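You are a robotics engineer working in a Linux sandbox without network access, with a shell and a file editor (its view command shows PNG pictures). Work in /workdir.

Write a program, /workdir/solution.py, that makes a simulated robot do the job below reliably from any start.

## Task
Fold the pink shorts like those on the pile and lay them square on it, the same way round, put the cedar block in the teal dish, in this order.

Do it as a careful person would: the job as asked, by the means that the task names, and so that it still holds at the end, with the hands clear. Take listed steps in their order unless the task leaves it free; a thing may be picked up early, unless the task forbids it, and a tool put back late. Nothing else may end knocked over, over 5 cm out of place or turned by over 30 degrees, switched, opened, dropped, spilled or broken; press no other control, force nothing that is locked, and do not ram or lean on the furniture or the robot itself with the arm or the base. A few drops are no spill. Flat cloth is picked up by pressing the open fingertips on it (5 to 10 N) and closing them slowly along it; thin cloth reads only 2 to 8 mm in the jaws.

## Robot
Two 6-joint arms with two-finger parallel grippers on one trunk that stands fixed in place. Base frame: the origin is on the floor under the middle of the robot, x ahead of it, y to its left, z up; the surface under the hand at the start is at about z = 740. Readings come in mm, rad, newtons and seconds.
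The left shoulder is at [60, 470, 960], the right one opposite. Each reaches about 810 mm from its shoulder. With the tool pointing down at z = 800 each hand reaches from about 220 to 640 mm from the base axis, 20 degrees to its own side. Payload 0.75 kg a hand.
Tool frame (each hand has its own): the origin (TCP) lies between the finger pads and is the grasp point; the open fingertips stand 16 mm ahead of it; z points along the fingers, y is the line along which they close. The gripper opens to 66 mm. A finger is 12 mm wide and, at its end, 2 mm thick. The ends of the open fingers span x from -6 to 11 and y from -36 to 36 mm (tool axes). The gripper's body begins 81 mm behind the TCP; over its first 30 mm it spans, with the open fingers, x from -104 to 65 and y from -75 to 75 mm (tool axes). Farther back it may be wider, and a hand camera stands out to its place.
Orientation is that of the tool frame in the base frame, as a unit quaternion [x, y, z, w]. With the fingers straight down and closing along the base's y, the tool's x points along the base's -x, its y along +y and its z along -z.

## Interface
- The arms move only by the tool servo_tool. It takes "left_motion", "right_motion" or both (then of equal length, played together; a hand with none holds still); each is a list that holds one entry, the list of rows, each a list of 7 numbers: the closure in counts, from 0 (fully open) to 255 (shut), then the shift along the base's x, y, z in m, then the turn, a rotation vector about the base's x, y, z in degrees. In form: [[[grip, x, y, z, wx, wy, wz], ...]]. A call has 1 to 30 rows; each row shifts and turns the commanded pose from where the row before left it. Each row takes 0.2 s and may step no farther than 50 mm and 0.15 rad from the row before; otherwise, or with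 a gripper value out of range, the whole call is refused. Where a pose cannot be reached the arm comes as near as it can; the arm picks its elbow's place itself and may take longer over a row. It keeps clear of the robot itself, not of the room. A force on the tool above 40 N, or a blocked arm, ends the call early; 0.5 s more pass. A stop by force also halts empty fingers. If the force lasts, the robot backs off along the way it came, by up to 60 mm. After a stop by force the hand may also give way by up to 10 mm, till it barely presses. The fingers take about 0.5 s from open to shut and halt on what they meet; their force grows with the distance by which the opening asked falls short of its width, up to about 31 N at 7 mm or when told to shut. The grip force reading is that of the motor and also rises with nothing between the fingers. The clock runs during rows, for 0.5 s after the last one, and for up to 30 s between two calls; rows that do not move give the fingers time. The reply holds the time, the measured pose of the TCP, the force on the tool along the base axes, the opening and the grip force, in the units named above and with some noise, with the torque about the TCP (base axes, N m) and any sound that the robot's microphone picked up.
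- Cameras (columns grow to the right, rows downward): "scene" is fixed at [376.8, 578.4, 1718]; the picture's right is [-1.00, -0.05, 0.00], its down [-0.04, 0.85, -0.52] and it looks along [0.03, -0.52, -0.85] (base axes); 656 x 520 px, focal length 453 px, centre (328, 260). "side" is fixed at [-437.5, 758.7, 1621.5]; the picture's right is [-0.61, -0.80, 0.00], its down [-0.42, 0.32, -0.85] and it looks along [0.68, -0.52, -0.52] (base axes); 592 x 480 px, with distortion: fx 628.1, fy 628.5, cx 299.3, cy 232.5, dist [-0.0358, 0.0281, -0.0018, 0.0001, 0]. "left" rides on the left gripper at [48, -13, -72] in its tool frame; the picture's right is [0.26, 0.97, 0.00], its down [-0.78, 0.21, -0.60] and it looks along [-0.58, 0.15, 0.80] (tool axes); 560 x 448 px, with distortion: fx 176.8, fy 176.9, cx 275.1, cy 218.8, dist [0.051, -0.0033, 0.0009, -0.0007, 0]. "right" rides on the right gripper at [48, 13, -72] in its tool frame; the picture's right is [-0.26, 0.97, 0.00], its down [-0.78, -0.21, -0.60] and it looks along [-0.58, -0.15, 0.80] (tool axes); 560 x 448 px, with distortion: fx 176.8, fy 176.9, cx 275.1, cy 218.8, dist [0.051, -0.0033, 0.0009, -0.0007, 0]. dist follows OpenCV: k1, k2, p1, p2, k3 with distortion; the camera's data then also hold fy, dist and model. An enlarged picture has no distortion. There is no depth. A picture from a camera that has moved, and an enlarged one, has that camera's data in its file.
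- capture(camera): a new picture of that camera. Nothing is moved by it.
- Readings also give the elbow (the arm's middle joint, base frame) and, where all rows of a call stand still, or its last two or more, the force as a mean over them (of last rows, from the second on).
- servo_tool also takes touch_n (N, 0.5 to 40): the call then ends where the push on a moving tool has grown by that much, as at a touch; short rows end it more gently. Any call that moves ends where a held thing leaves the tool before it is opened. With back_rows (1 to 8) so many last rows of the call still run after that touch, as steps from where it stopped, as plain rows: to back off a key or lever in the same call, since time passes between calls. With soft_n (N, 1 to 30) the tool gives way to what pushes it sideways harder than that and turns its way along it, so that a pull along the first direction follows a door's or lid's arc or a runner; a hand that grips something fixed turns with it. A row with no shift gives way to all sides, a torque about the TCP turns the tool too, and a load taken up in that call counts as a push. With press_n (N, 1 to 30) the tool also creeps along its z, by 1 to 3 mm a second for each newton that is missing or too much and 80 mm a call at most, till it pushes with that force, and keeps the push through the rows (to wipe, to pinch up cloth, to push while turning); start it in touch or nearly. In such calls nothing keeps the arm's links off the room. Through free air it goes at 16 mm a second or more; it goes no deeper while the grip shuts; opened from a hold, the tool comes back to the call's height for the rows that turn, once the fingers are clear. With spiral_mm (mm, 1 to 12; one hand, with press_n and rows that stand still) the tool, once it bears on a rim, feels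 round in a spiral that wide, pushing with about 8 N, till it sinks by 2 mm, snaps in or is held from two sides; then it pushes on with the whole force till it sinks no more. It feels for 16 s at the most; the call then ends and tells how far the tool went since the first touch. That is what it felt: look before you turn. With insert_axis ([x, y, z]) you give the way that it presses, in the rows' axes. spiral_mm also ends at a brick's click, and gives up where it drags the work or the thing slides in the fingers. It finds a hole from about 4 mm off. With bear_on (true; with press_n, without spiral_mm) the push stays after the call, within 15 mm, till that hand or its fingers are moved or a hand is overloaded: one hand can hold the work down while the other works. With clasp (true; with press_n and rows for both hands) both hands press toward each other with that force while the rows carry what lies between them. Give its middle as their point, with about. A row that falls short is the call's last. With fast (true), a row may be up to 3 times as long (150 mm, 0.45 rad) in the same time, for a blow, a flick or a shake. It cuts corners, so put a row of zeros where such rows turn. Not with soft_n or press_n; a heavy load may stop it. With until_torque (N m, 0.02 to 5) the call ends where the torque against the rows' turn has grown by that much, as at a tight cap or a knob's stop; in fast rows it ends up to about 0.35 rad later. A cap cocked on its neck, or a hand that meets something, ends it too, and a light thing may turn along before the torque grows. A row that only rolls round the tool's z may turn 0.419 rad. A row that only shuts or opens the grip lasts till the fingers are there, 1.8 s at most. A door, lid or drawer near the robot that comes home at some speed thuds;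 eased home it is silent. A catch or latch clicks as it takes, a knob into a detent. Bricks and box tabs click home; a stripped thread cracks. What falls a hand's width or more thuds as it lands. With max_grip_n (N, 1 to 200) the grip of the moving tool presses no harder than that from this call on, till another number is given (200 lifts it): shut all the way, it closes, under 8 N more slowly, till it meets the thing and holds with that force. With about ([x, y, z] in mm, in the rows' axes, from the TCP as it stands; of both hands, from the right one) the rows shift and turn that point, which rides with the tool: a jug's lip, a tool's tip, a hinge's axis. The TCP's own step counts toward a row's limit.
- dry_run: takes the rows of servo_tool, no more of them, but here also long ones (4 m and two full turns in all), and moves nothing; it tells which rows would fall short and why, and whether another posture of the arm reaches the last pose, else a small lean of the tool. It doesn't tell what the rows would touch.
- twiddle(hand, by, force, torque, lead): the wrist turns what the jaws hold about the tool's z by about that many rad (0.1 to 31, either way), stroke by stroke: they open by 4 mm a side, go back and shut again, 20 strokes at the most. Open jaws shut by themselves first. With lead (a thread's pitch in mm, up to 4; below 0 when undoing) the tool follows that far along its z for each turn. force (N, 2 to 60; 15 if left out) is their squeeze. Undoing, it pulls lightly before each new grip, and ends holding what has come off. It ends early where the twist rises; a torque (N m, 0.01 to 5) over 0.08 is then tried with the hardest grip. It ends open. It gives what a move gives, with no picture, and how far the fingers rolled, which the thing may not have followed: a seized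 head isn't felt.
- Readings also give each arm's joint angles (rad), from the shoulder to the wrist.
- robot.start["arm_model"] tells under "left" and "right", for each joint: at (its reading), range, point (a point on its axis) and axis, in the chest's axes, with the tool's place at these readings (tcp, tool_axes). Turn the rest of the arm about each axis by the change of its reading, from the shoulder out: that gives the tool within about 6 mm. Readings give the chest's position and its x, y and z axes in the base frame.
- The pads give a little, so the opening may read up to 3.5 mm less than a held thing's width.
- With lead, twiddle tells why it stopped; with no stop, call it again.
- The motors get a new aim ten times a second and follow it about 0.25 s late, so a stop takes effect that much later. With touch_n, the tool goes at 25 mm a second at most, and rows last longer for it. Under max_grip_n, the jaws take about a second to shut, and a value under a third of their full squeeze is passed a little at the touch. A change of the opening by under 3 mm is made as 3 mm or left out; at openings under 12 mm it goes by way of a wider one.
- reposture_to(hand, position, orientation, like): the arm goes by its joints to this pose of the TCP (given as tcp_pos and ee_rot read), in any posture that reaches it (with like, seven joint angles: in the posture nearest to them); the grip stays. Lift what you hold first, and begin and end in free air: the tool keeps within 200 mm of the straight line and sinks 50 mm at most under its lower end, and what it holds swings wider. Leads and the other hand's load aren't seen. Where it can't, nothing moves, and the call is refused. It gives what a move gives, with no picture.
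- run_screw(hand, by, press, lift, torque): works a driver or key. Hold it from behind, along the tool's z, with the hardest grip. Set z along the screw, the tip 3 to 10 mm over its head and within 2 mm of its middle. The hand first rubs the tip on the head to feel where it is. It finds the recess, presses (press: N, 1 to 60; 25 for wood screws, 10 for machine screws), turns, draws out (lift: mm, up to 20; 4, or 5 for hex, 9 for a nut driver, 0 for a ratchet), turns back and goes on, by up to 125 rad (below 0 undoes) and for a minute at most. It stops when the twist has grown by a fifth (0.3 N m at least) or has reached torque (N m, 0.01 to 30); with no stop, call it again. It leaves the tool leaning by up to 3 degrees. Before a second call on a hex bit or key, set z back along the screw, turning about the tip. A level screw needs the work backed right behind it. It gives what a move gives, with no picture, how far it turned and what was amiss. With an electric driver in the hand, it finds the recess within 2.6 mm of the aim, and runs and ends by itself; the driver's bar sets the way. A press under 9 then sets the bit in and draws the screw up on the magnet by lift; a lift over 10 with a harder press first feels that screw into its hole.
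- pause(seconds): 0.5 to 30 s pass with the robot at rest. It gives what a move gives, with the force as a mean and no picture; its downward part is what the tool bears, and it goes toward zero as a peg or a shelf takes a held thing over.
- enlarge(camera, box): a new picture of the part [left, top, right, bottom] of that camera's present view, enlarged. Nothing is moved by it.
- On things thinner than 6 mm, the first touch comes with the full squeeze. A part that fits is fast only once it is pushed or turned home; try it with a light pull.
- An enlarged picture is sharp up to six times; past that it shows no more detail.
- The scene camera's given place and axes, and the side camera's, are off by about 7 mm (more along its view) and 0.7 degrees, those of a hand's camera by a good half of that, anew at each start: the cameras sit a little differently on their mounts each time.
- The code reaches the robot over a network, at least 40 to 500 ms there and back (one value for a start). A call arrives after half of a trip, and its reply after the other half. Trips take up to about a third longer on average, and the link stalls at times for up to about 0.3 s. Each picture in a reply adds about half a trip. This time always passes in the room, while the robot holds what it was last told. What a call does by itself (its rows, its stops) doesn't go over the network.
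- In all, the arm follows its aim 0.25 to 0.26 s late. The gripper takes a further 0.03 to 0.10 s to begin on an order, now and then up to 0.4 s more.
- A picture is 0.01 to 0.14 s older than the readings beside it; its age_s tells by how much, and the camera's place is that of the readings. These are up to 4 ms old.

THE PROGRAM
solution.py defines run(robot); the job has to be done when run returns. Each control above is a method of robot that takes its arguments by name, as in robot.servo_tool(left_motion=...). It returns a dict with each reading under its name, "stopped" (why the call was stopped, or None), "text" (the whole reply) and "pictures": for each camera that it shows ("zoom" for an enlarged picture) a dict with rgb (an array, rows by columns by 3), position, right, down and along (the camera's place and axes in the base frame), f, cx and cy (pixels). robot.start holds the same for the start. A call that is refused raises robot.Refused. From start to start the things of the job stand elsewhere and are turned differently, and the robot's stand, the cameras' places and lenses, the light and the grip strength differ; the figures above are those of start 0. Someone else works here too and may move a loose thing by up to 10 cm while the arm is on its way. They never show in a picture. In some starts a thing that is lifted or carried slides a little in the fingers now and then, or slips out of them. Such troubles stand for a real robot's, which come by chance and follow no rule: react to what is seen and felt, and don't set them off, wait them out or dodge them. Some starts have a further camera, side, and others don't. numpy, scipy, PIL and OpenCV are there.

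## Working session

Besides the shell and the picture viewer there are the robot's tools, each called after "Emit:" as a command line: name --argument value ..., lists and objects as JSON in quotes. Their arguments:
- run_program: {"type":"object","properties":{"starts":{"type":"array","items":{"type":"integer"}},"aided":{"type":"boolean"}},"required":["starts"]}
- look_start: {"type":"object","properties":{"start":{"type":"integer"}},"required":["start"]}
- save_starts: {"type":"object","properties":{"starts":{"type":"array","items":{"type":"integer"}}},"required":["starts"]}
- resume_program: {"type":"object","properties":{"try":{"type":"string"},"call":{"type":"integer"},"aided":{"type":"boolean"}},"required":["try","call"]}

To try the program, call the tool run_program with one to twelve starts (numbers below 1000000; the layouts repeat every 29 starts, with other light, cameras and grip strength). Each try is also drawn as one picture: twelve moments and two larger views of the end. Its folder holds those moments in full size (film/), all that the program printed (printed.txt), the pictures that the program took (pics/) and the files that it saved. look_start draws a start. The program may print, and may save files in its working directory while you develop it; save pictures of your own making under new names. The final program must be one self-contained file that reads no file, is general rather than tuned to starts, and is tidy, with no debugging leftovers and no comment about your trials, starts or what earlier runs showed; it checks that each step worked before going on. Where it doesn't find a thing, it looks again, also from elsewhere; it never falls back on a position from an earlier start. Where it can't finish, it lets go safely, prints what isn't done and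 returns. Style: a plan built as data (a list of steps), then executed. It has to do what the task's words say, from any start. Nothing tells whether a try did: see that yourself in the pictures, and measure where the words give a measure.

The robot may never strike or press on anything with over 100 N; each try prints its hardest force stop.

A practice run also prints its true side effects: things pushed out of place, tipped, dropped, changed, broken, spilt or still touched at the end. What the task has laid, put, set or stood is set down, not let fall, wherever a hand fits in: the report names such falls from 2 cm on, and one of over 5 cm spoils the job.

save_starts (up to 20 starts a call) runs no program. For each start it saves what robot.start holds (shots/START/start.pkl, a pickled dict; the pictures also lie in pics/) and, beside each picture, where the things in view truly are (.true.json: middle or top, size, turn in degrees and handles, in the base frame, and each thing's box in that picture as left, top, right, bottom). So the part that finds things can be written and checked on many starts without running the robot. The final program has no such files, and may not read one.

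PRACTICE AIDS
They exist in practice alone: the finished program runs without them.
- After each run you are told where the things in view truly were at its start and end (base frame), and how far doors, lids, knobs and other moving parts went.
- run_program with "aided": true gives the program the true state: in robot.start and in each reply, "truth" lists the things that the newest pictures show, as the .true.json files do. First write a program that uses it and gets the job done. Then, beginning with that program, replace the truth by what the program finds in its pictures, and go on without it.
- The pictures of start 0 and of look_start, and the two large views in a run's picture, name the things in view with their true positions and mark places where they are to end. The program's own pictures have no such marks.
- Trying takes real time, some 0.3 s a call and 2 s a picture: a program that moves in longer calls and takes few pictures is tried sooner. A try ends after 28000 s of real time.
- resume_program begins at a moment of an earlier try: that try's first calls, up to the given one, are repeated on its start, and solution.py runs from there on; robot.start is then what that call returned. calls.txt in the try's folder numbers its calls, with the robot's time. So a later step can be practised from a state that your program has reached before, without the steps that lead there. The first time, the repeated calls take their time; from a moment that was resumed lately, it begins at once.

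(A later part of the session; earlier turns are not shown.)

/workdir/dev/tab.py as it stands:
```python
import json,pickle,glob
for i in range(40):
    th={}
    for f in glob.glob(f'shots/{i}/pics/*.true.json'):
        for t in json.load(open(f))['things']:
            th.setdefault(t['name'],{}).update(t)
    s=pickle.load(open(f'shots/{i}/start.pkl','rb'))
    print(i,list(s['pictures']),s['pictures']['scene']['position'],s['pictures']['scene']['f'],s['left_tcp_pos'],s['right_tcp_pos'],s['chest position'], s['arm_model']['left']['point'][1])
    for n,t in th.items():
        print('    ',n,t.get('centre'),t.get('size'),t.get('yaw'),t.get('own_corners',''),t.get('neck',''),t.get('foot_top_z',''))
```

```bash
cd /workdir; cat solution.py; python dev/tab.py; cat shots/3/pics/000_scene.true.json | head -c 3000
```

```text
import sys; sys.path.insert(0,'/workdir/dev')
from lib import *
L,Rr='left','right'
def run(robot):
    b=Bot(robot); T=b.truth['pink shorts']; xh=T['own_corners'][0][0]; yc=T['neck'][1]; S=b.start
    if S==24:
        b.park()
        def probe(h,p,R):
            q,Q=b.cmd[h]; a=np.array([max(p[0],300),p[1],950.]); rows=[]
            for t,T_ in ((a,R),(np.array([p[0],p[1],950.]),R),(np.array(p,float),R)):
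                rows.append([0,*((t-q)/1000).tolist(),*np.degrees((T_*Q.inv()).as_rotvec()).tolist()]); q,Q=t,T_
            return robot.dry_run(**{h+'_motion':[rows]})['text']
        for h,y,z in ((L,0,758),(L,280,758),(Rr,-560,790),(L,-200,790)):
          for yaw in (0,90,-90,45,-45):
            for lean in (0,20):
                out=[]
                for x in (170,190,210,230,250,270):
                    R=att(yaw,lean,180)
                    if y==-200: R=att(yaw,45+lean/2,-80)
                    t=probe(h,[x,y,z],R); out.append('.' if 'short' not in t else 'X')
                    if x==190 and lean==0 and yaw==0: print(t)
                print(h,y,z,yaw,lean,''.join(out))
        return
    far=L if yc>0 else Rr; near=Rr if far==L else L; sg=1 if far==L else -1
    mode={33:'M2',3:'M3',8:'M2d',37:'M3',19:'M2t',7:'M3g',28:'M2d',10:'M3'}[S]
    xf=xh+445
    while aim(far,[xf,yc,742],0)[1]<0: xf-=5
    RF,_,dy,l=aim(far,[xf,yc,742],0); print('far',xf,dy,l)
    xn=xh+{'M3':70,'M3g':150}.get(mode,215)
    RN=aim(near,[xn,yc,742],0,spread=10)[0]
    if mode=='M3':
        b.press({L:([xh+75,yc+130,742],att(-90)),Rr:([xh+75,yc-130,742],att(90))},depth=9)
        b.both('join',[{L:(b.cmd[L][0]+[0,-36,0],),Rr:(b.cmd[Rr][0]+[0,36,0],)}],step=12); b.release([L,Rr],up=60,off={L:[0,60,0],Rr:[0,-60,0]}); b.snap('scene')
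        b.both('sep',[{far:([xf-60,yc+sg*200,880],RF)}])
    else:
        b.both('sep',[{far:([xf-100,yc+sg*200,950],RF),near:([xn-50,yc-sg*100,950],RN)}])
    b.pinch({far:([xf,yc,742],RF),near:([xn,yc,742],RN)}); b.snap('scene')
    D=xf-xn+ (6 if mode!='M3' else 0)
    yf=110 if far==L else 40; x1=min(xf,560 if mode!='M3' else 600)
    def w(y,z,dx=0,tilt=0):
        a=np.radians(tilt); pf=np.array([x1+dx,y,z+D/2*np.sin(a)]); pn=pf-D*np.array([np.cos(a),0,np.sin(a)])
        def o(h,p,R0,yaw): return R0 if margin(h,p,R0)>5 else lean_for(h,p,yaw)
        return {far:(pf,o(far,pf,RF,dy)),near:(pn,o(near,pn,RN,0))}
    tl=15 if mode=='M2t' else 0; dd=-90 if mode=='M2d' else 0
    ys=yf-200 if far==Rr else -30
    b.both('lift',[w(yc,800,xf-x1),w(yc,900,dd,tl),w(yc,1080,dd,tl)],step=35); b.snap()
    b.both('lay',[w(ys,1070,dd,tl),w((ys+yf)/2,900,dd*0.6,tl)],step=30); b.snap('scene')
    b.both('lay',[w(yf-30,800,dd*0.2),w(yf,768)],step=25)
    b.release([L,Rr],up=120,off={L:[-30,80,0],Rr:[-30,-80,0]}); b.park(); b.snap()
0 ['scene', 'right', 'left', 'side'] [ 376.8  578.4 1718. ] 452.9 [350.4, 227.0, 1016.7] [395.0, -469.7, 1011.3] [-0.1, 0.1, 959.8] [60.0, 470.0, 0.0]
     pink shorts [426.0, 90.0, 743.0] None None [[188.0, -227.0, 746.0], [188.0, 407.0, 746.0], [668.0, 289.0, 746.0], [667.0, -105.0, 750.0]] [668.0, 90.0, 743.0] 
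     cedar block [622.0, -364.0, 751.0] [55.0, 36.0, 22.0] 84.0   [740.0, 762.0]
     teal dish [558.0, 427.0, 751.0] [110.0, 110.0, 22.0] -95.0   [740.0, 762.0]
     folded blue shorts [311.0, -415.0, 764.0] [317.0, 278.0, 16.0] -91.0   [756.0, 772.0]
     folded yellow shorts [317.0, -420.0, 748.0] [317.0, 278.0, 16.0] -94.0   [740.0, 756.0]
1 ['scene', 'right', 'left', 'side'] [ 632.3  585.7 1584.8] 458.6 [327.2, 133.2, 1015.6] [260.6, -123.5, 1076.2] [0.0, 0.2, 960.0] [60.0, 470.0, 0.0]
     pink shorts [426.0, -10.0, 743.0] None None [[188.0, -327.0, 746.0], [188.0, 307.0, 746.0], [668.0, 189.0, 746.0], [667.0, -205.0, 750.0]] [668.0, -10.0, 743.0] 
     cedar block [546.0, -484.0, 751.0] [55.0, 36.0, 22.0] 44.0   [740.0, 762.0]
     teal dish [602.0, 303.0, 751.0] [110.0, 110.0, 22.0] -94.0   [740.0, 762.0]
2 ['scene', 'right', 'left', 'side'] [ -95.8 -483.3 1485.5] 534.3 [330.7, 123.4, 987.4] [330.5, -120.9, 1020.3] [0.0, 0.0, 959.8] [60.0, 470.0, 0.0]
     pink shorts [426.0, -10.0, 743.0] None None [[188.0, -327.0, 746.0], [188.0, 307.0, 746.0], [668.0, 189.0, 746.0], [667.0, -205.0, 750.0]] [668.0, -10.0, 743.0] 
     cedar block [604.0, -350.0, 751.0] [55.0, 36.0, 22.0] -61.0   [740.0, 762.0]
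     teal dish [456.0, 394.0, 751.0] [110.0, 110.0, 22.0] -90.0   [740.0, 762.0]
3 ['scene', 'right', 'left', 'side'] [ 510.8  742.5 1590.1] 462.7 [387.0, 218.8, 997.0] [383.6, -162.4, 971.3] [-0.1, 0.0, 960.1] [60.0, 470.0, 0.0]
     pink shorts [426.0, 90.0, 743.0] None None [[188.0, -227.0, 746.0], [188.0, 407.0, 746.0], [668.0, 289.0, 746.0], [667.0, -105.0, 750.0]] [668.0, 90.0, 743.0] 
     cedar block [638.0, -433.0, 751.0] [55.0, 36.0, 22.0] -116.0   [740.0, 762.0]
     teal dish [612.0, 424.0, 751.0] [110.0, 110.0, 22.0] -82.0   [740.0, 762.0]
     folded blue shorts [359.0, -423.0, 764.0] [317.0, 278.0, 16.0] -89.0   [756.0, 772.0]
     folded yellow shorts [365.0, -428.0, 748.0] [317.0, 278.0, 16.0] -92.0   [740.0, 756.0]
4 ['scene', 'right', 'left', 'side'] [ 660.4 -917.1 1606. ] 640.2 [354.7, 220.8, 1040.0] [360.7, -672.9, 1050.7] [-0.1, 0.1, 960.0] [60.0, 470.0, 0.0]
     pink shorts [476.0, 90.0, 743.0] None None [[238.0, -227.0, 746.0], [238.0, 407.0, 746.0], [718.0, 289.0, 746.0], [717.0, -105.0, 750.0]] [718.0, 90.0, 743.0] 
     cedar block [651.0, -271.0, 751.0] [55.0, 36.0, 22.0] -57.0   [740.0, 762.0]
     teal dish None [96.0, 96.0] -99.0   
     folded blue shorts [407.0, -418.0, 764.0] [317.0, 278.0, 16.0] -89.0   [756.0, 772.0]
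     folded yellow shorts [414.0, -424.0, 748.0] [317.0, 278.0, 16.0] -91.0   [740.0, 756.0]
5 ['scene', 'right', 'left', 'side'] [ 291.6 -722.8 1554.6] 544.6 [362.2, 256.9, 1028.3] [394.9, -469.7, 1022.6] [0.2, 0.1, 960.0] [60.0, 470.0, 0.0]
     pink shorts [426.0, 90.0, 743.0] None None [[188.0, -227.0, 746.0], [188.0, 407.0, 746.0], [668.0, 289.0, 746.0], [667.0, -105.0, 750.0]] [668.0, 90.0, 743.0] 
     cedar block [659.0, -393.0, 751.0] [55.0, 36.0, 22.0] -101.0   [740.0, 762.0]
     teal dish [521.0, 498.0, 751.0] [110.0, 110.0, 22.0] -113.0   [740.0, 762.0]
     folded blue shorts [310.0, -417.0, 764.0] [317.0, 278.0, 16.0] -89.0   [756.0, 772.0]
     folded yellow shorts [317.0, -423.0, 748.0] [317.0, 278.0, 16.0] -92.0   [740.0, 756.0]
6 ['scene', 'right', 'left', 'side'] [ -27.6 -694.  1706.3] 535.0 [320.9, 148.4, 1034.9] [340.0, -698.6, 994.6] [0.1, -0.1, 960.1] [60.0, 470.0, 0.0]
     pink shorts [476.0, 40.0, 743.0] None None [[238.0, -277.0, 746.0], [238.0, 357.0, 746.0], [718.0, 239.0, 746.0], [717.0, -155.0, 750.0]] [718.0, 40.0, 743.0] 
     cedar block [620.0, -338.0, 751.0] [55.0, 36.0, 22.0] -118.0   [740.0, 762.0]
     teal dish None [96.0, 96.0] -87.0   
     folded blue shorts [372.0, -458.0, 764.0] [317.0, 278.0, 16.0] -83.0   [756.0, 772.0]
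     folded yellow shorts [379.0, -463.0, 748.0] [317.0, 278.0, 16.0] -85.0   [740.0, 756.0]
7 ['scene', 'right', 'left', 'side'] [ 729.8 -753.9 1381.4] 497.5 [377.7, 177.2, 991.3] [336.4, -105.1, 997.9] [0.0, -0.2, 960.0] [60.0, 470.0, 0.0]
     pink shorts [476.0, 40.0, 743.0] None None [[238.0, -277.0, 746.0], [238.0, 357.0, 746.0], [718.0, 239.0, 746.0], [717.0, -155.0, 750.0]] [718.0, 40.0, 743.0] 
     cedar block [646.0, -395.0, 751.0] [55.0, 36.0, 22.0] -134.0   [740.0, 762.0]
     teal dish [451.0, 439.0, 751.0] [110.0, 110.0, 22.0] -82.0   [740.0, 762.0]
     folded blue shorts [367.0, -443.0, 764.0] [317.0, 278.0, 16.0] -84.0   [756.0, 772.0]
     folded yellow shorts [373.0, -448.0, 748.0] [317.0, 278.0, 16.0] -87.0   [740.0, 756.0]
8 ['scene', 'right', 'left', 'side'] [ 686.  -754.7 1527. ] 483.0 [330.9, 123.2, 1001.0] [325.0, -139.1, 1014.6] [0.1, -0.1, 960.1] [60.0, 470.0, 0.0]
     pink shorts [426.0, -10.0, 743.0] None None [[188.0, -327.0, 746.0], [188.0, 307.0, 746.0], [668.0, 189.0, 746.0], [667.0, -205.0, 750.0]] [668.0, -10.0, 743.0] 
     cedar block [614.0, -477.0, 751.0] [55.0, 36.0, 22.0] 45.0   [740.0, 762.0]
     teal dish [555.0, 341.0, 751.0] [110.0, 110.0, 22.0] -103.0   [740.0, 762.0]
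     folded blue shorts [333.0, -503.0, 764.0] [317.0, 278.0, 16.0] -94.0   [756.0, 772.0]
9 ['scene', 'right', 'left', 'side'] [ 270.2  533.  1655.1] 454.9 [336.0, 106.4, 989.2] [367.9, -196.9, 1029.9] [0.1, -0.0, 960.0] [60.0, 470.0, 0.0]
     pink shorts [426.0, -10.0, 743.0] None None [[188.0, -327.0, 746.0], [188.0, 307.0, 746.0], [668.0, 189.0, 746.0], [667.0, -205.0, 750.0]] [668.0, -10.0, 743.0] 
     cedar block [594.0, -419.0, 751.0] [55.0, 36.0, 22.0] 57.0   [740.0, 762.0]
     teal dish [430.0, 363.0, 751.0] [110.0, 110.0, 22.0] -94.0   [740.0, 762.0]
     folded blue shorts [335.0, -496.0, 764.0] [317.0, 278.0, 16.0] -84.0   [756.0, 772.0]
     folded yellow shorts [341.0, -501.0, 748.0] [317.0, 278.0, 16.0] -87.0   [740.0, 756.0]
10 ['scene', 'right', 'left', 'side'] [ 730.6  679.7 1960.9] 610.5 [338.1, 102.6, 1028.0] [449.5, -325.1, 994.1] [-0.0, 0.0, 959.9] [60.0, 470.0, 0.0]
     pink shorts [476.0, -60.0, 743.0] None None [[238.0, -377.0, 746.0], [238.0, 257.0, 746.0], [718.0, 139.0, 746.0], [717.0, -255.0, 750.0]] [718.0, -60.0, 743.0] 
     cedar block [615.0, -551.0, 751.0] [55.0, 36.0, 22.0] 141.0   [740.0, 762.0]
     teal dish [531.0, 336.0, 751.0] [110.0, 110.0, 22.0] -76.0   [740.0, 762.0]
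     folded blue shorts [410.0, -549.0, 764.0] [317.0, 278.0, 16.0] -85.0   [756.0, 772.0]
     folded yellow shorts [417.0, -554.0, 748.0] [317.0, 278.0, 16.0] -88.0   [740.0, 756.0]
11 ['scene', 'right', 'left', 'side'] [ 297.8 -503.5 1653.9] 538.1 [418.2, 239.4, 979.4] [336.1, -107.8, 1017.9] [-0.1, -0.1, 959.8] [60.0, 470.0, 0.0]
     pink shorts [426.0, 40.0, 743.0] None None [[188.0, -277.0, 746.0], [188.0, 357.0, 746.0], [668.0, 239.0, 746.0], [667.0, -155.0, 750.0]] [668.0, 40.0, 743.0] 
     cedar block [639.0, -344.0, 751.0] [55.0, 36.0, 22.0] -55.0   [740.0, 762.0]
     teal dish [526.0, 395.0, 751.0] [110.0, 110.0, 22.0] -76.0   [740.0, 762.0]
     folded blue shorts [400.0, -472.0, 764.0] [317.0, 278.0, 16.0] -91.0   [756.0, 772.0]
     folded yellow shorts [406.0, -477.0, 748.0] [317.0, 278.0, 16.0] -93.0   [740.0, 756.0]
12 ['scene', 'right', 'left', 'side'] [  366.7 -1417.2  1861.3] 714.3 [392.2, 139.4, 972.3] [266.0, -112.2, 1076.3] [0.0, 0.1, 960.0] [60.0, 470.0, 0.0]
     pink shorts [426.0, -10.0, 743.0] None None [[188.0, -327.0, 746.0], [188.0, 307.0, 746.0], [668.0, 189.0, 746.0], [667.0, -205.0, 750.0]] [668.0, -10.0, 743.0] 
     cedar block [605.0, -389.0, 751.0] [55.0, 36.0, 22.0] 91.0   [740.0, 762.0]
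     teal dish [604.0, 335.0, 751.0] [110.0, 110.0, 22.0] -96.0   [740.0, 762.0]
13 ['scene', 'right', 'left', 'side'] [ 300.5 -963.8 1831. ] 714.3 [367.8, 198.1, 1027.0] [395.3, -470.9, 1023.5] [-0.0, 0.0, 959.9] [60.0, 470.0, 0.0]
     pink shorts [426.0, 40.0, 743.0] None None [[188.0, -277.0, 746.0], [188.0, 357.0, 746.0], [668.0, 239.0, 746.0], [667.0, -155.0, 750.0]] [668.0, 40.0, 743.0] 
     cedar block [713.0, -258.0, 751.0] [55.0, 36.0, 22.0] -162.0   [740.0, 762.0]
     teal dish [604.0, 438.0, 751.0] [110.0, 110.0, 22.0] -128.0   [740.0, 762.0]
     folded blue shorts [313.0, -469.0, 764.0] [317.0, 278.0, 16.0] -90.0   [756.0, 772.0]
     folded yellow shorts [319.0, -475.0, 748.0] [317.0, 278.0, 16.0] -93.0   [740.0, 756.0]
14 ['scene', 'right', 'left', 'side'] [ 272.6 -889.2 1638.7] 693.2 [312.9, 163.8, 1076.6] [321.9, -719.6, 998.9] [-0.2, 0.1, 959.8] [60.0, 470.0, 0.0]
     pink shorts [426.0, -10.0, 743.0] None None [[188.0, -327.0, 746.0], [188.0, 307.0, 746.0], [668.0, 189.0, 746.0], [667.0, -205.0, 750.0]] [668.0, -10.0, 743.0] 
     cedar block [637.0, -381.0, 751.0] [55.0, 36.0, 22.0] -99.0   [740.0, 762.0]
     teal dish [447.0, 380.0, 751.0] [110.0, 110.0, 22.0] -87.0   [740.0, 762.0]
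     folded blue shorts [399.0, -510.0, 764.0] [317.0, 278.0, 16.0] -84.0   [756.0, 772.0]
     folded yellow shorts [405.0, -515.0, 748.0] [317.0, 278.0, 16.0] -87.0   [740.0, 756.0]
15 ['scene', 'right', 'left', 'side'] [  371.8 -1085.5  1422.6] 714.3 [330.3, 123.6, 1021.2] [306.1, -736.6, 1039.0] [0.1, 0.1, 960.0] [60.0, 470.0, 0.0]
     pink shorts [476.0, -60.0, 743.0] None None [[238.0, -377.0, 746.0], [238.0, 257.0, 746.0], [718.0, 139.0, 746.0], [717.0, -255.0, 750.0]] [718.0, -60.0, 743.0] 
     cedar block [716.0, -347.0, 751.0] [55.0, 36.0, 22.0] -123.0   [740.0, 762.0]
     teal dish [614.0, 294.0, 751.0] [110.0, 110.0, 22.0] -87.0   [740.0, 762.0]
     folded blue shorts [398.0, -549.0, 764.0] [317.0, 278.0, 16.0] -85.0   [756.0, 772.0]
     folded yellow shorts [404.0, -554.0, 748.0] [317.0, 278.0, 16.0] -88.0   [740.0, 756.0]
16 ['scene', 'right', 'left', 'side'] [ 570.7 -955.6 1609.2] 577.3 [361.6, 208.6, 1034.3] [335.7, -705.8, 1047.7] [-0.1, 0.2, 960.0] [60.0, 470.0, 0.0]
     pink shorts [426.0, 40.0, 743.0] None None [[188.0, -277.0, 746.0], [188.0, 357.0, 746.0], [668.0, 239.0, 746.0], [667.0, -155.0, 750.0]] [668.0, 40.0, 743.0] 
     cedar block [719.0, -362.0, 751.0] [55.0, 36.0, 22.0] -97.0   [740.0, 762.0]
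     teal dish [621.0, 379.0, 751.0] [110.0, 110.0, 22.0] -125.0   [740.0, 762.0]
     folded blue shorts [386.0, -445.0, 764.0] [317.0, 278.0, 16.0] -92.0   [756.0, 772.0]
     folded yellow shorts [392.0, -451.0, 748.0] [317.0, 278.0, 16.0] -95.0   [740.0, 756.0]
17 ['scene', 'right', 'left', 'side'] [  510.9 -1237.8  1830.7] 714.3 [331.3, 122.6, 1033.6] [297.1, -744.8, 1036.5] [-0.0, 0.0, 959.9] [60.0, 470.0, 0.0]
     pink shorts [476.0, -60.0, 743.0] None None [[238.0, -377.0, 746.0], [238.0, 257.0, 746.0], [718.0, 139.0, 746.0], [717.0, -255.0, 750.0]] [718.0, -60.0, 743.0] 
     cedar block [753.0, -406.0, 751.0] [55.0, 36.0, 22.0] -19.0   [740.0, 762.0]
     teal dish [595.0, 275.0, 751.0] [110.0, 110.0, 22.0] -90.0   [740.0, 762.0]
     folded blue shorts [401.0, -538.0, 764.0] [317.0, 278.0, 16.0] -88.0   [756.0, 772.0]
     folded yellow shorts [408.0, -543.0, 748.0] [317.0, 278.0, 16.0] -91.0   [740.0, 756.0]
18 ['scene', 'right', 'left', 'side'] [ 703.8 -520.6 1696.3] 452.9 [332.4, 118.9, 1040.2] [329.8, -124.7, 1038.0] [-0.1, -0.0, 960.0] [60.0, 470.0, 0.0]
     pink shorts [426.0, -10.0, 743.0] None None [[188.0, -327.0, 746.0], [188.0, 307.0, 746.0], [668.0, 189.0, 746.0], [667.0, -205.0, 750.0]] [668.0, -10.0, 743.0] 
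     cedar block [638.0, -454.0, 751.0] [55.0, 36.0, 22.0] -39.0   [740.0, 762.0]
     teal dish [405.0, 386.0, 751.0] [110.0, 110.0, 22.0] -125.0   [740.0, 762.0]
19 ['scene', 'right', 'left', 'side'] [ 749.1 -697.5 1514.1] 479.0 [339.6, 95.0, 1045.1] [378.7, -173.8, 991.4] [-0.2, 0.2, 960.0] [60.0, 470.0, 0.0]
     pink shorts [476.0, -60.0, 743.0] None None [[238.0, -377.0, 746.0], [238.0, 257.0, 746.0], [718.0, 139.0, 746.0], [717.0, -255.0, 750.0]] [718.0, -60.0, 743.0] 
     cedar block [721.0, -427.0, 751.0] [55.0, 36.0, 22.0] -169.0   [740.0, 762.0]
     teal dish [585.0, 321.0, 751.0] [110.0, 110.0, 22.0] -84.0   [740.0, 762.0]
     folded blue shorts [391.0, -545.0, 764.0] [317.0, 278.0, 16.0] -83.0   [756.0, 772.0]
     folded yellow shorts [398.0, -550.0, 748.0] [317.0, 278.0, 16.0] -86.0   [740.0, 756.0]
20 ['scene', 'right', 'left', 'side'] [-272.  -798.4 1763.7] 714.3 [367.4, 198.8, 1037.6] [395.5, -470.7, 1035.0] [-0.1, 0.1, 960.1] [60.0, 470.0, 0.0]
     pink shorts [426.0, 40.0, 743.0] None None [[188.0, -277.0, 746.0], [188.0, 357.0, 746.0], [668.0, 239.0, 746.0], [667.0, -155.0, 750.0]] [668.0, 40.0, 743.0] 
     cedar block [567.0, -467.0, 751.0] [55.0, 36.0, 22.0] -115.0   [740.0, 762.0]
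     teal dish [473.0, 408.0, 751.0] [110.0, 110.0, 22.0] -109.0   [740.0, 762.0]
     folded blue shorts [316.0, -457.0, 764.0] [317.0, 278.0, 16.0] -90.0   [756.0, 772.0]
     folded yellow shorts [322.0, -463.0, 748.0] [317.0, 278.0, 16.0] -92.0   [740.0, 756.0]
21 ['scene', 'right', 'left', 'side'] [ 161.8 -889.4 1621.8] 526.7 [349.5, 229.0, 1004.2] [345.8, -693.8, 1051.0] [0.1, -0.1, 959.9] [60.0, 470.0, 0.0]
     pink shorts [426.0, 40.0, 743.0] None None [[188.0, -277.0, 746.0], [188.0, 357.0, 746.0], [668.0, 239.0, 746.0], [667.0, -155.0, 750.0]] [668.0, 40.0, 743.0] 
     cedar block [719.0, -252.0, 751.0] [55.0, 36.0, 22.0] -98.0   [740.0, 762.0]
     teal dish [638.0, 364.0, 751.0] [110.0, 110.0, 22.0] -117.0   [740.0, 762.0]
     folded blue shorts [342.0, -457.0, 764.0] [317.0, 278.0, 16.0] -80.0   [756.0, 772.0]
     folded yellow shorts [349.0, -462.0, 748.0] [317.0, 278.0, 16.0] -83.0   [740.0, 756.0]
22 ['scene', 'right', 'left', 'side'] [ 515.5 -982.  1544.1] 540.0 [372.5, 286.3, 1032.2] [360.6, -669.9, 965.5] [0.1, -0.1, 959.9] [60.0, 470.0, 0.0]
     pink shorts [426.0, 90.0, 743.0] None None [[188.0, -227.0, 746.0], [188.0, 407.0, 746.0], [668.0, 289.0, 746.0], [667.0, -105.0, 750.0]] [668.0, 90.0, 743.0] 
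     cedar block [702.0, -274.0, 751.0] [55.0, 36.0, 22.0] 142.0   [740.0, 762.0]
     teal dish [619.0, 453.0, 751.0] [110.0, 110.0, 22.0] -123.0   [740.0, 762.0]
     folded blue shorts [356.0, -413.0, 764.0] [317.0, 278.0, 16.0] -91.0   [756.0, 772.0]
     folded yellow shorts [362.0, -418.0, 748.0] [317.0, 278.0, 16.0] -93.0   [740.0, 756.0]
23 ['scene', 'right', 'left', 'side'] [  480.1 -1074.   1522.8] 637.7 [277.9, 78.3, 1049.1] [290.5, -749.1, 1025.0] [0.1, -0.0, 959.9] [60.0, 470.0, 0.0]
     pink shorts [426.0, -60.0, 743.0] None None [[188.0, -377.0, 746.0], [188.0, 257.0, 746.0], [668.0, 139.0, 746.0], [667.0, -255.0, 750.0]] [668.0, -60.0, 743.0] 
     cedar block [629.0, -427.0, 751.0] [55.0, 36.0, 22.0] 170.0   [740.0, 762.0]
     teal dish None [96.0, 96.0] -64.0   
     folded blue shorts [380.0, -547.0, 764.0] [317.0, 278.0, 16.0] -93.0   [756.0, 772.0]
     folded yellow shorts [386.0, -553.0, 748.0] [317.0, 278.0, 16.0] -96.0   [740.0, 756.0]
24 ['scene', 'right', 'left', 'side'] [ 728.4  626.1 1650.6] 441.6 [329.3, 127.2, 1048.3] [382.4, -165.3, 980.2] [-0.0, 0.0, 959.8] [60.0, 470.0, 0.0]
     pink shorts [476.0, 40.0, 743.0] None None [[238.0, -277.0, 746.0], [238.0, 357.0, 746.0], [718.0, 239.0, 746.0], [717.0, -155.0, 750.0]] [718.0, 40.0, 743.0] 
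     cedar block [634.0, -488.0, 751.0] [55.0, 36.0, 22.0] 139.0   [740.0, 762.0]
     teal dish None [96.0, 96.0] -125.0   
     folded blue shorts [379.0, -448.0, 764.0] [317.0, 278.0, 16.0] -84.0   [756.0, 772.0]
     folded yellow shorts [386.0, -453.0, 748.0] [317.0, 278.0, 16.0] -87.0   [740.0, 756.0]
25 ['scene', 'right', 'left', 'side'] [ 467.6  737.2 1998.4] 629.4 [333.4, 114.9, 983.0] [324.1, -140.6, 1031.2] [0.0, 0.0, 960.0] [60.0, 470.0, 0.0]
     pink shorts [426.0, -10.0, 743.0] None None [[188.0, -327.0, 746.0], [188.0, 307.0, 746.0], [668.0, 189.0, 746.0], [667.0, -205.0, 750.0]] [668.0, -10.0, 743.0] 
     cedar block [612.0, -456.0, 751.0] [55.0, 36.0, 22.0] -160.0   [740.0, 762.0]
     teal dish [645.0, 327.0, 751.0] [110.0, 110.0, 22.0] -125.0   [740.0, 762.0]
26 ['scene', 'right', 'left', 'side'] [ 251.7 -827.1 1449.5] 576.8 [321.5, 145.6, 1043.7] [328.8, -126.4, 1022.9] [-0.1, 0.1, 960.1] [60.0, 470.0, 0.0]
     pink shorts [476.0, -10.0, 743.0] None None [[238.0, -327.0, 746.0], [238.0, 307.0, 746.0], [718.0, 189.0, 746.0], [717.0, -205.0, 750.0]] [718.0, -10.0, 743.0] 
     cedar block [635.0, -452.0, 751.0] [55.0, 36.0, 22.0] -126.0   [740.0, 762.0]
     teal dish None [96.0, 96.0] -103.0   
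     folded blue shorts [413.0, -486.0, 764.0] [317.0, 278.0, 16.0] -89.0   [756.0, 772.0]
27 ['scene', 'right', 'left', 'side'] [ 550.3  561.6 1755.4] 407.5 [274.2, 90.9, 1058.5] [317.1, -724.1, 980.4] [-0.1, -0.0, 959.9] [60.0, 470.0, 0.0]
     pink shorts [426.0, -10.0, 743.0] None None [[188.0, -327.0, 746.0], [188.0, 307.0, 746.0], [668.0, 189.0, 746.0], [667.0, -205.0, 750.0]] [668.0, -10.0, 743.0] 
     cedar block [661.0, -428.0, 751.0] [55.0, 36.0, 22.0] -52.0   [740.0, 762.0]
     teal dish None [96.0, 96.0] -108.0   
     folded blue shorts [373.0, -505.0, 764.0] [317.0, 278.0, 16.0] -86.0   [756.0, 772.0]
     folded yellow shorts [380.0, -510.0, 748.0] [317.0, 278.0, 16.0] -89.0   [740.0, 756.0]
28 ['scene', 'right', 'left', 'side'] [ 705.7  764.3 1455.6] 484.1 [324.3, 138.8, 1019.7] [322.7, -142.3, 1051.9] [0.1, -0.2, 960.0] [60.0, 470.0, 0.0]
     pink shorts [426.0, 40.0, 743.0] None None [[188.0, -277.0, 746.0], [188.0, 357.0, 746.0], [668.0, 239.0, 746.0], [667.0, -155.0, 750.0]] [668.0, 40.0, 743.0] 
     cedar block [655.0, -400.0, 751.0] [55.0, 36.0, 22.0] 0.0   [740.0, 762.0]
     teal dish [550.0, 409.0, 751.0] [110.0, 110.0, 22.0] -112.0   [740.0, 762.0]
     folded blue shorts [406.0, -473.0, 764.0] [317.0, 278.0, 16.0] -90.0   [756.0, 772.0]
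29 ['scene', 'right', 'left', 'side'] [ 170.4 -866.  1902.5] 714.3 [317.8, 154.6, 1036.9] [395.1, -469.9, 1031.9] [0.0, 0.1, 959.9] [60.0, 470.0, 0.0]
     pink shorts [426.0, 90.0, 743.0] None None [[188.0, -227.0, 746.0], [188.0, 407.0, 746.0], [668.0, 289.0, 746.0], [667.0, -105.0, 750.0]] [668.0, 90.0, 743.0] 
     cedar block [622.0, -364.0, 751.0] [55.0, 36.0, 22.0] 84.0   [740.0, 762.0]
     teal dish None [96.0, 96.0] -95.0   
     folded blue shorts [311.0, -415.0, 764.0] [317.0, 278.0, 16.0] -91.0   [756.0, 772.0]
     folded yellow shorts [317.0, -420.0, 748.0] [317.0, 278.0, 16.0] -94.0   [740.0, 756.0]
30 ['scene', 'right', 'left', 'side'] [  427.9 -1149.4  1688.1] 714.3 [388.2, 150.8, 945.5] [363.5, -203.2, 986.4] [-0.1, -0.2, 960.1] [60.0, 470.0, 0.0]
     pink shorts [426.0, -10.0, 743.0] None None [[188.0, -327.0, 746.0], [188.0, 307.0, 746.0], [668.0, 189.0, 746.0], [667.0, -205.0, 750.0]] [668.0, -10.0, 743.0] 
     cedar block [546.0, -484.0, 751.0] [55.0, 36.0, 22.0] 44.0   [740.0, 762.0]
     teal dish [602.0, 303.0, 751.0] [110.0, 110.0, 22.0] -94.0   [740.0, 762.0]
     folded blue shorts [329.0, -504.0, 764.0] [317.0, 278.0, 16.0] -86.0   [756.0, 772.0]
     folded yellow shorts [336.0, -509.0, 748.0] [317.0, 278.0, 16.0] -88.0   [740.0, 756.0]
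31 ['scene', 'right', 'left', 'side'] [ 697.8 -501.7 1602. ] 482.0 [329.5, 127.5, 1019.8] [336.1, -103.7, 1029.7] [0.2, 0.1, 959.8] [60.0, 470.0, 0.0]
     pink shorts [426.0, -10.0, 743.0] None None [[188.0, -327.0, 746.0], [188.0, 307.0, 746.0], [668.0, 189.0, 746.0], [667.0, -205.0, 750.0]] [668.0, -10.0, 743.0] 
     cedar block [604.0, -350.0, 751.0] [55.0, 36.0, 22.0] -61.0   [740.0, 762.0]
     teal dish [456.0, 394.0, 751.0] [110.0, 110.0, 22.0] -90.0   [740.0, 762.0]
32 ['scene', 'right', 'left', 'side'] [ 704.   661.2 1620.2] 448.0 [379.3, 173.0, 993.9] [330.2, -123.6, 1049.3] [-0.1, -0.2, 960.0] [60.0, 470.0, 0.0]
     pink shorts [426.0, 90.0, 743.0] None None [[188.0, -227.0, 746.0], [188.0, 407.0, 746.0], [668.0, 289.0, 746.0], [667.0, -105.0, 750.0]] [668.0, 90.0, 743.0] 
     cedar block [638.0, -433.0, 751.0] [55.0, 36.0, 22.0] -116.0   [740.0, 762.0]
     teal dish [612.0, 424.0, 751.0] [110.0, 110.0, 22.0] -82.0   [740.0, 762.0]
     folded blue shorts [359.0, -423.0, 764.0] [317.0, 278.0, 16.0] -89.0   [756.0, 772.0]
     folded yellow shorts [365.0, -428.0, 748.0] [317.0, 278.0, 16.0] -92.0   [740.0, 756.0]
33 ['scene', 'right', 'left', 'side'] [ 766.5  743.8 1552.5] 494.9 [409.4, 251.2, 987.7] [359.5, -672.1, 988.4] [-0.1, 0.2, 960.2] [60.0, 470.0, 0.0]
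     pink shorts [476.0, 90.0, 743.0] None None [[238.0, -227.0, 746.0], [238.0, 407.0, 746.0], [718.0, 289.0, 746.0], [717.0, -105.0, 750.0]] [718.0, 90.0, 743.0] 
     cedar block [651.0, -271.0, 751.0] [55.0, 36.0, 22.0] -57.0   [740.0, 762.0]
     teal dish [627.0, 440.0, 751.0] [110.0, 110.0, 22.0] -99.0   [740.0, 762.0]
     folded blue shorts [407.0, -418.0, 764.0] [317.0, 278.0, 16.0] -89.0   [756.0, 772.0]
     folded yellow shorts [414.0, -424.0, 748.0] [317.0, 278.0, 16.0] -91.0   [740.0, 756.0]
34 ['scene', 'right', 'left', 'side'] [ 176.8 -855.6 1900.9] 714.3 [359.9, 212.7, 1051.8] [395.1, -470.2, 1035.3] [-0.1, 0.2, 959.9] [60.0, 470.0, 0.0]
     pink shorts [426.0, 90.0, 743.0] None None [[188.0, -227.0, 746.0], [188.0, 407.0, 746.0], [668.0, 289.0, 746.0], [667.0, -105.0, 750.0]] [668.0, 90.0, 743.0] 
     cedar block [659.0, -393.0, 751.0] [55.0, 36.0, 22.0] -101.0   [740.0, 762.0]
     teal dish [521.0, 498.0, 751.0] [110.0, 110.0, 22.0] -113.0   [740.0, 762.0]
     folded blue shorts [310.0, -417.0, 764.0] [317.0, 278.0, 16.0] -89.0   [756.0, 772.0]
     folded yellow shorts [317.0, -423.0, 748.0] [317.0, 278.0, 16.0] -92.0   [740.0, 756.0]
35 ['scene', 'right', 'left', 'side'] [ 177.1  812.9 1378. ] 656.0 [319.7, 151.1, 1039.5] [337.3, -101.9, 996.9] [-0.0, -0.2, 960.2] [60.0, 470.0, 0.0]
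     pink shorts [476.0, 40.0, 743.0] None None [[238.0, -277.0, 746.0], [238.0, 357.0, 746.0], [718.0, 239.0, 746.0], [717.0, -155.0, 750.0]] [718.0, 40.0, 743.0] 
     cedar block [620.0, -338.0, 751.0] [55.0, 36.0, 22.0] -118.0   [740.0, 762.0]
     teal dish None [96.0, 96.0] -87.0   
     folded blue shorts [372.0, -458.0, 764.0] [317.0, 278.0, 16.0] -83.0   [756.0, 772.0]
     folded yellow shorts [379.0, -463.0, 748.0] [317.0, 278.0, 16.0] -85.0   [740.0, 756.0]
36 ['scene', 'right', 'left', 'side'] [ 615.5 -489.1 1701.8] 436.9 [322.4, 144.5, 1013.9] [338.1, -101.5, 1034.8] [-0.1, -0.1, 959.9] [60.0, 470.0, 0.0]
     pink shorts [476.0, 40.0, 743.0] None None [[238.0, -277.0, 746.0], [238.0, 357.0, 746.0], [718.0, 239.0, 746.0], [717.0, -155.0, 750.0]] [718.0, 40.0, 743.0] 
     cedar block [646.0, -395.0, 751.0] [55.0, 36.0, 22.0] -134.0   [740.0, 762.0]
     teal dish [451.0, 439.0, 751.0] [110.0, 110.0, 22.0] -82.0   [740.0, 762.0]
     folded blue shorts [367.0, -443.0, 764.0] [317.0, 278.0, 16.0] -84.0   [756.0, 772.0]
     folded yellow shorts [373.0, -448.0, 748.0] [317.0, 278.0, 16.0] -87.0   [740.0, 756.0]
37 ['scene', 'right', 'left', 'side'] [ 654.5  706.  1463.2] 477.8 [328.5, 129.8, 1030.2] [321.8, -146.5, 1065.3] [-0.2, 0.0, 959.9] [60.0, 470.0, 0.0]
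     pink shorts [426.0, -10.0, 743.0] None None [[188.0, -327.0, 746.0], [188.0, 307.0, 746.0], [668.0, 189.0, 746.0], [667.0, -205.0, 750.0]] [668.0, -10.0, 743.0] 
     cedar block [614.0, -477.0, 751.0] [55.0, 36.0, 22.0] 45.0   [740.0, 762.0]
     teal dish [555.0, 341.0, 751.0] [110.0, 110.0, 22.0] -103.0   [740.0, 762.0]
38 ['scene', 'right', 'left', 'side'] [ 496.4 -609.3 1630.3] 447.8 [324.8, 138.0, 1005.2] [375.6, -182.3, 1016.9] [-0.0, 0.0, 960.0] [60.0, 470.0, 0.0]
     pink shorts [426.0, -10.0, 743.0] None None [[188.0, -327.0, 746.0], [188.0, 307.0, 746.0], [668.0, 189.0, 746.0], [667.0, -205.0, 750.0]] [668.0, -10.0, 743.0] 
     cedar block [594.0, -419.0, 751.0] [55.0, 36.0, 22.0] 57.0   [740.0, 762.0]
     teal dish [430.0, 363.0, 751.0] [110.0, 110.0, 22.0] -94.0   [740.0, 762.0]
     folded blue shorts [335.0, -496.0, 764.0] [317.0, 278.0, 16.0] -84.0   [756.0, 772.0]
     folded yellow shorts [341.0, -501.0, 748.0] [317.0, 278.0, 16.0] -87.0   [740.0, 756.0]
39 ['scene', 'right', 'left', 'side'] [  368.7 -1255.9  1564. ] 714.3 [347.7, 56.8, 997.7] [334.7, -250.3, 1044.1] [-0.2, 0.1, 960.1] [60.0, 470.0, 0.0]
     pink shorts [476.0, -60.0, 743.0] None None [[238.0, -377.0, 746.0], [238.0, 257.0, 746.0], [718.0, 139.0, 746.0], [717.0, -255.0, 750.0]] [718.0, -60.0, 743.0] 
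     cedar block [615.0, -551.0, 751.0] [55.0, 36.0, 22.0] 141.0   [740.0, 762.0]
     teal dish [531.0, 336.0, 751.0] [110.0, 110.0, 22.0] -76.0   [740.0, 762.0]
     folded blue shorts [410.0, -549.0, 764.0] [317.0, 278.0, 16.0] -85.0   [756.0, 772.0]
     folded yellow shorts [417.0, -554.0, 748.0] [317.0, 278.0, 16.0] -88.0   [740.0, 756.0]
{"time_s": 0.0, "things": [{"name": "pink shorts", "centre": [426.0, 90.0, 743.0], "corners": [[668.0, 289.0, 746.0], [188.0, 407.0, 746.0], [188.0, -227.0, 746.0], [667.0, -105.0, 750.0]], "top_z": 757.0, "own_corners": [[188.0, -227.0, 746.0], [188.0, 407.0, 746.0], [668.0, 289.0, 746.0], [667.0, -105.0, 750.0]], "lies_open": 1.0, "neck": [668.0, 90.0, 743.0], "box": [243, 200, 496, 422]}, {"name": "cedar block", "centre": [638.0, -433.0, 751.0], "size": [55.0, 36.0, 22.0], "yaw": -116.0, "tilt": 0, "foot_top_z": [740.0, 762.0], "box": [264, 150, 282, 167]}, {"name": "teal dish", "top": [612.0, 424.0, 744.0], "size": [96.0, 96.0], "yaw": -82.0}, {"name": "folded blue shorts", "centre": [359.0, -423.0, 764.0], "size": [317.0, 278.0, 16.0], "yaw": -89.0, "tilt": 0, "foot_top_z": [756.0, 772.0], "box": [320, 129, 408, 190]}, {"name": "folded yellow shorts", "centre": [365.0, -428.0, 748.0], "size": [317.0, 278.0, 16.0], "yaw": -92.0, "tilt": 0, "foot_top_z": [740.0, 756.0], "box": [317, 134, 412, 192]}, {"name": "teal dish", "centre": [612.0, 424.0, 751.0], "size": [110.0, 110.0, 22.0], "yaw": -82.0, "tilt": 0, "foot_top_z": [740.0, 762.0], "box": [235, 404, 301, 476]}]}
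```

View /workdir/start0/pics/000_scene.png

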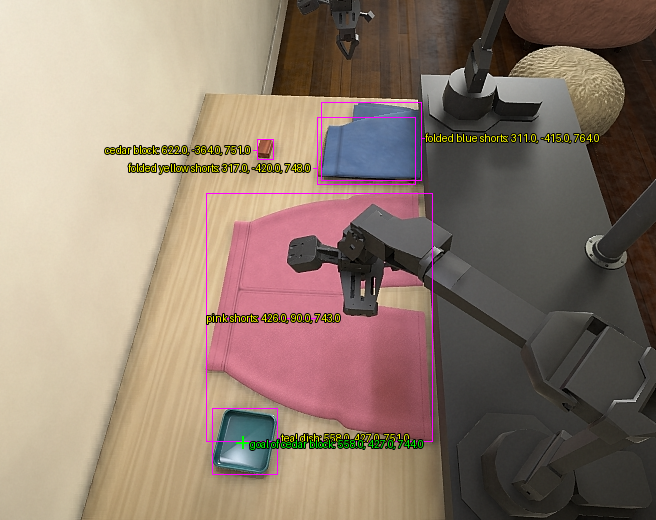

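```bash
cd /workdir; ls runs/006_start28 runs/006_start28/pics runs/006_start28/film; cat runs/006_start28/log.txt | cut -c1-200; python dev/mv.py scene 4 480 006_start28 006_start37:1,2,3,4 006_start19
```

```text
runs/006_start28:
calls.txt
film
film.png
log.txt
pics
printed.txt
solution.py

runs/006_start28/film:
00_0s.png
01_5s.png
02_5s.png
03_13s.png
04_13s.png
05_17s.png
06_17s.png
07_19s.png
08_25s.png
09_29s.png
10_29s.png
11_29s.png

runs/006_start28/pics:
000_left.json
000_left.png
000_right.json
000_right.png
000_scene.json
000_scene.png
000_side.json
000_side.png
007_scene.json
007_scene.png
009_scene.json
009_scene.png
010_side.json
010_side.png
012_scene.json
012_scene.png
018_scene.json
018_scene.png
019_side.json
019_side.png
far 633.0 -20 45
sep r t=2.2 W=2 p=[352, -62, 952] c=[353, -60, 950] dR=0.4 F=[-2, -1, 4] w=65.9 g=0.1  
sep l t=2.2 W=2 p=[532, 240, 955] c=[533, 240, 950] dR=0.8 F=[1, -2, 4] w=65.9 g=0.0  
over r t=4.3 W=6 p=[396, 36, 772] c=[398, 40, 773] dR=0.1 F=[-3, -5, 4] w=65.9 g=0.1  
over l t=4.3 W=6 p=[620, 47, 767] c=[622, 44, 773] dR=1.1 F=[-13, 13, 5] w=65.9 g=0.1  
press r t=5.5 W=17 p=[400, 41, 760] c=[399, 43, 751] dR=0.9 F=[-8, -15, 13] w=65.9 g=0.0  
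press l t=5.5 W=17 p=[626, 42, 762] c=[624, 41, 751] dR=1.7 F=[-12, 11, 14] w=65.9 g=0.1  
shut l t=13.1 W=85 p=[628, 42, 761] c=[624, 41, 751] dR=1.4 F=[-6, 7, 11] w=4.3 g=20.8  
shut r t=13.1 W=85 p=[403, 43, 759] c=[399, 43, 751] dR=1.5 F=[-7, -13, 8] w=6.2 g=20.0  
   shorts [433, 44, 743] [[193, -241, 745], [209, 343, 753], [680, 203, 752], [655, -149, 751]] [666, 33, 763] 766 0.94 pile [406.0, -473.0, 764.0]
lift r t=16.5 W=116 p=[242, 40, 1066] c=[234, 40, 1080] dR=2.2 F=[0, -6, -7] w=5.9 g=20.3  
lift l t=16.5 W=116 p=[466, 35, 1058] c=[470, 40, 1080] dR=2.3 F=[0, -2, -7] w=4.3 g=20.3  
   shorts [302, 42, 921] [[167, -67, 741], [171, 160, 742], [503, 66, 876], [483, 14, 852]] [502, 22, 1049] 1069 0.15 pile [406.0, -473.0, 764.0]
lay r t=19.2 W=138 p=[274, 33, 901] c=[270, 40, 900] dR=0.6 F=[-2, -14, -2] w=5.9 g=20.1  
lay l t=19.2 W=138 p=[500, 36, 902] c=[506, 40, 900] dR=1.1 F=[1, -2, 5] w=4.3 g=20.1  
   shorts [325, 18, 790] [[139, -50, 743], [216, 120, 742], [516, 36, 741], [522, -55, 742]] [538, 23, 896] 903 0.25 pile [406.0, -473.0, 764.0]
lay r t=21.4 W=172 p=[328, 103, 767] c=[324, 110, 768] dR=1.4 F=[-6, -17, 5] w=5.9 g=19.6  
lay l t=21.4 W=172 p=[553, 102, 772] c=[560, 110, 768] dR=1.5 F=[-2, -3, 5] w=4.3 g=20.3  
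shut l t=23.6 W=188 p=[553, 100, 773] c=[560, 110, 768] dR=1.8 F=[1, -1, -1] w=65.9 g=0.0  
shut r t=23.6 W=188 p=[329, 103, 768] c=[324, 110, 768] dR=1.3 F=[0, 0, 1] w=65.5 g=0.1  
up r t=24.9 W=196 p=[293, 28, 877] c=[294, 30, 888] dR=0.8 F=[6, 14, -3] w=65.9 g=0.0  
up l t=24.9 W=196 p=[530, 190, 879] c=[530, 190, 888] dR=1.2 F=[10, -7, -6] w=65.9 g=0.2  
park r t=28.9 W=201 p=[216, -717, 1081] c=[220, -720, 1080] dR=1.0 F=[-3, 6, -6] w=65.9 g=0.0  
park l t=28.9 W=201 p=[221, 716, 1081] c=[220, 720, 1080] dR=1.2 F=[-4, -7, -7] w=65.9 g=0.0  
   shorts [349, 32, 756] [[139, -51, 743], [216, 119, 742], [525, 32, 742], [553, -64, 741]] [576, 108, 780] 805 0.35 pile [406.0, -473.0, 764.0]
```

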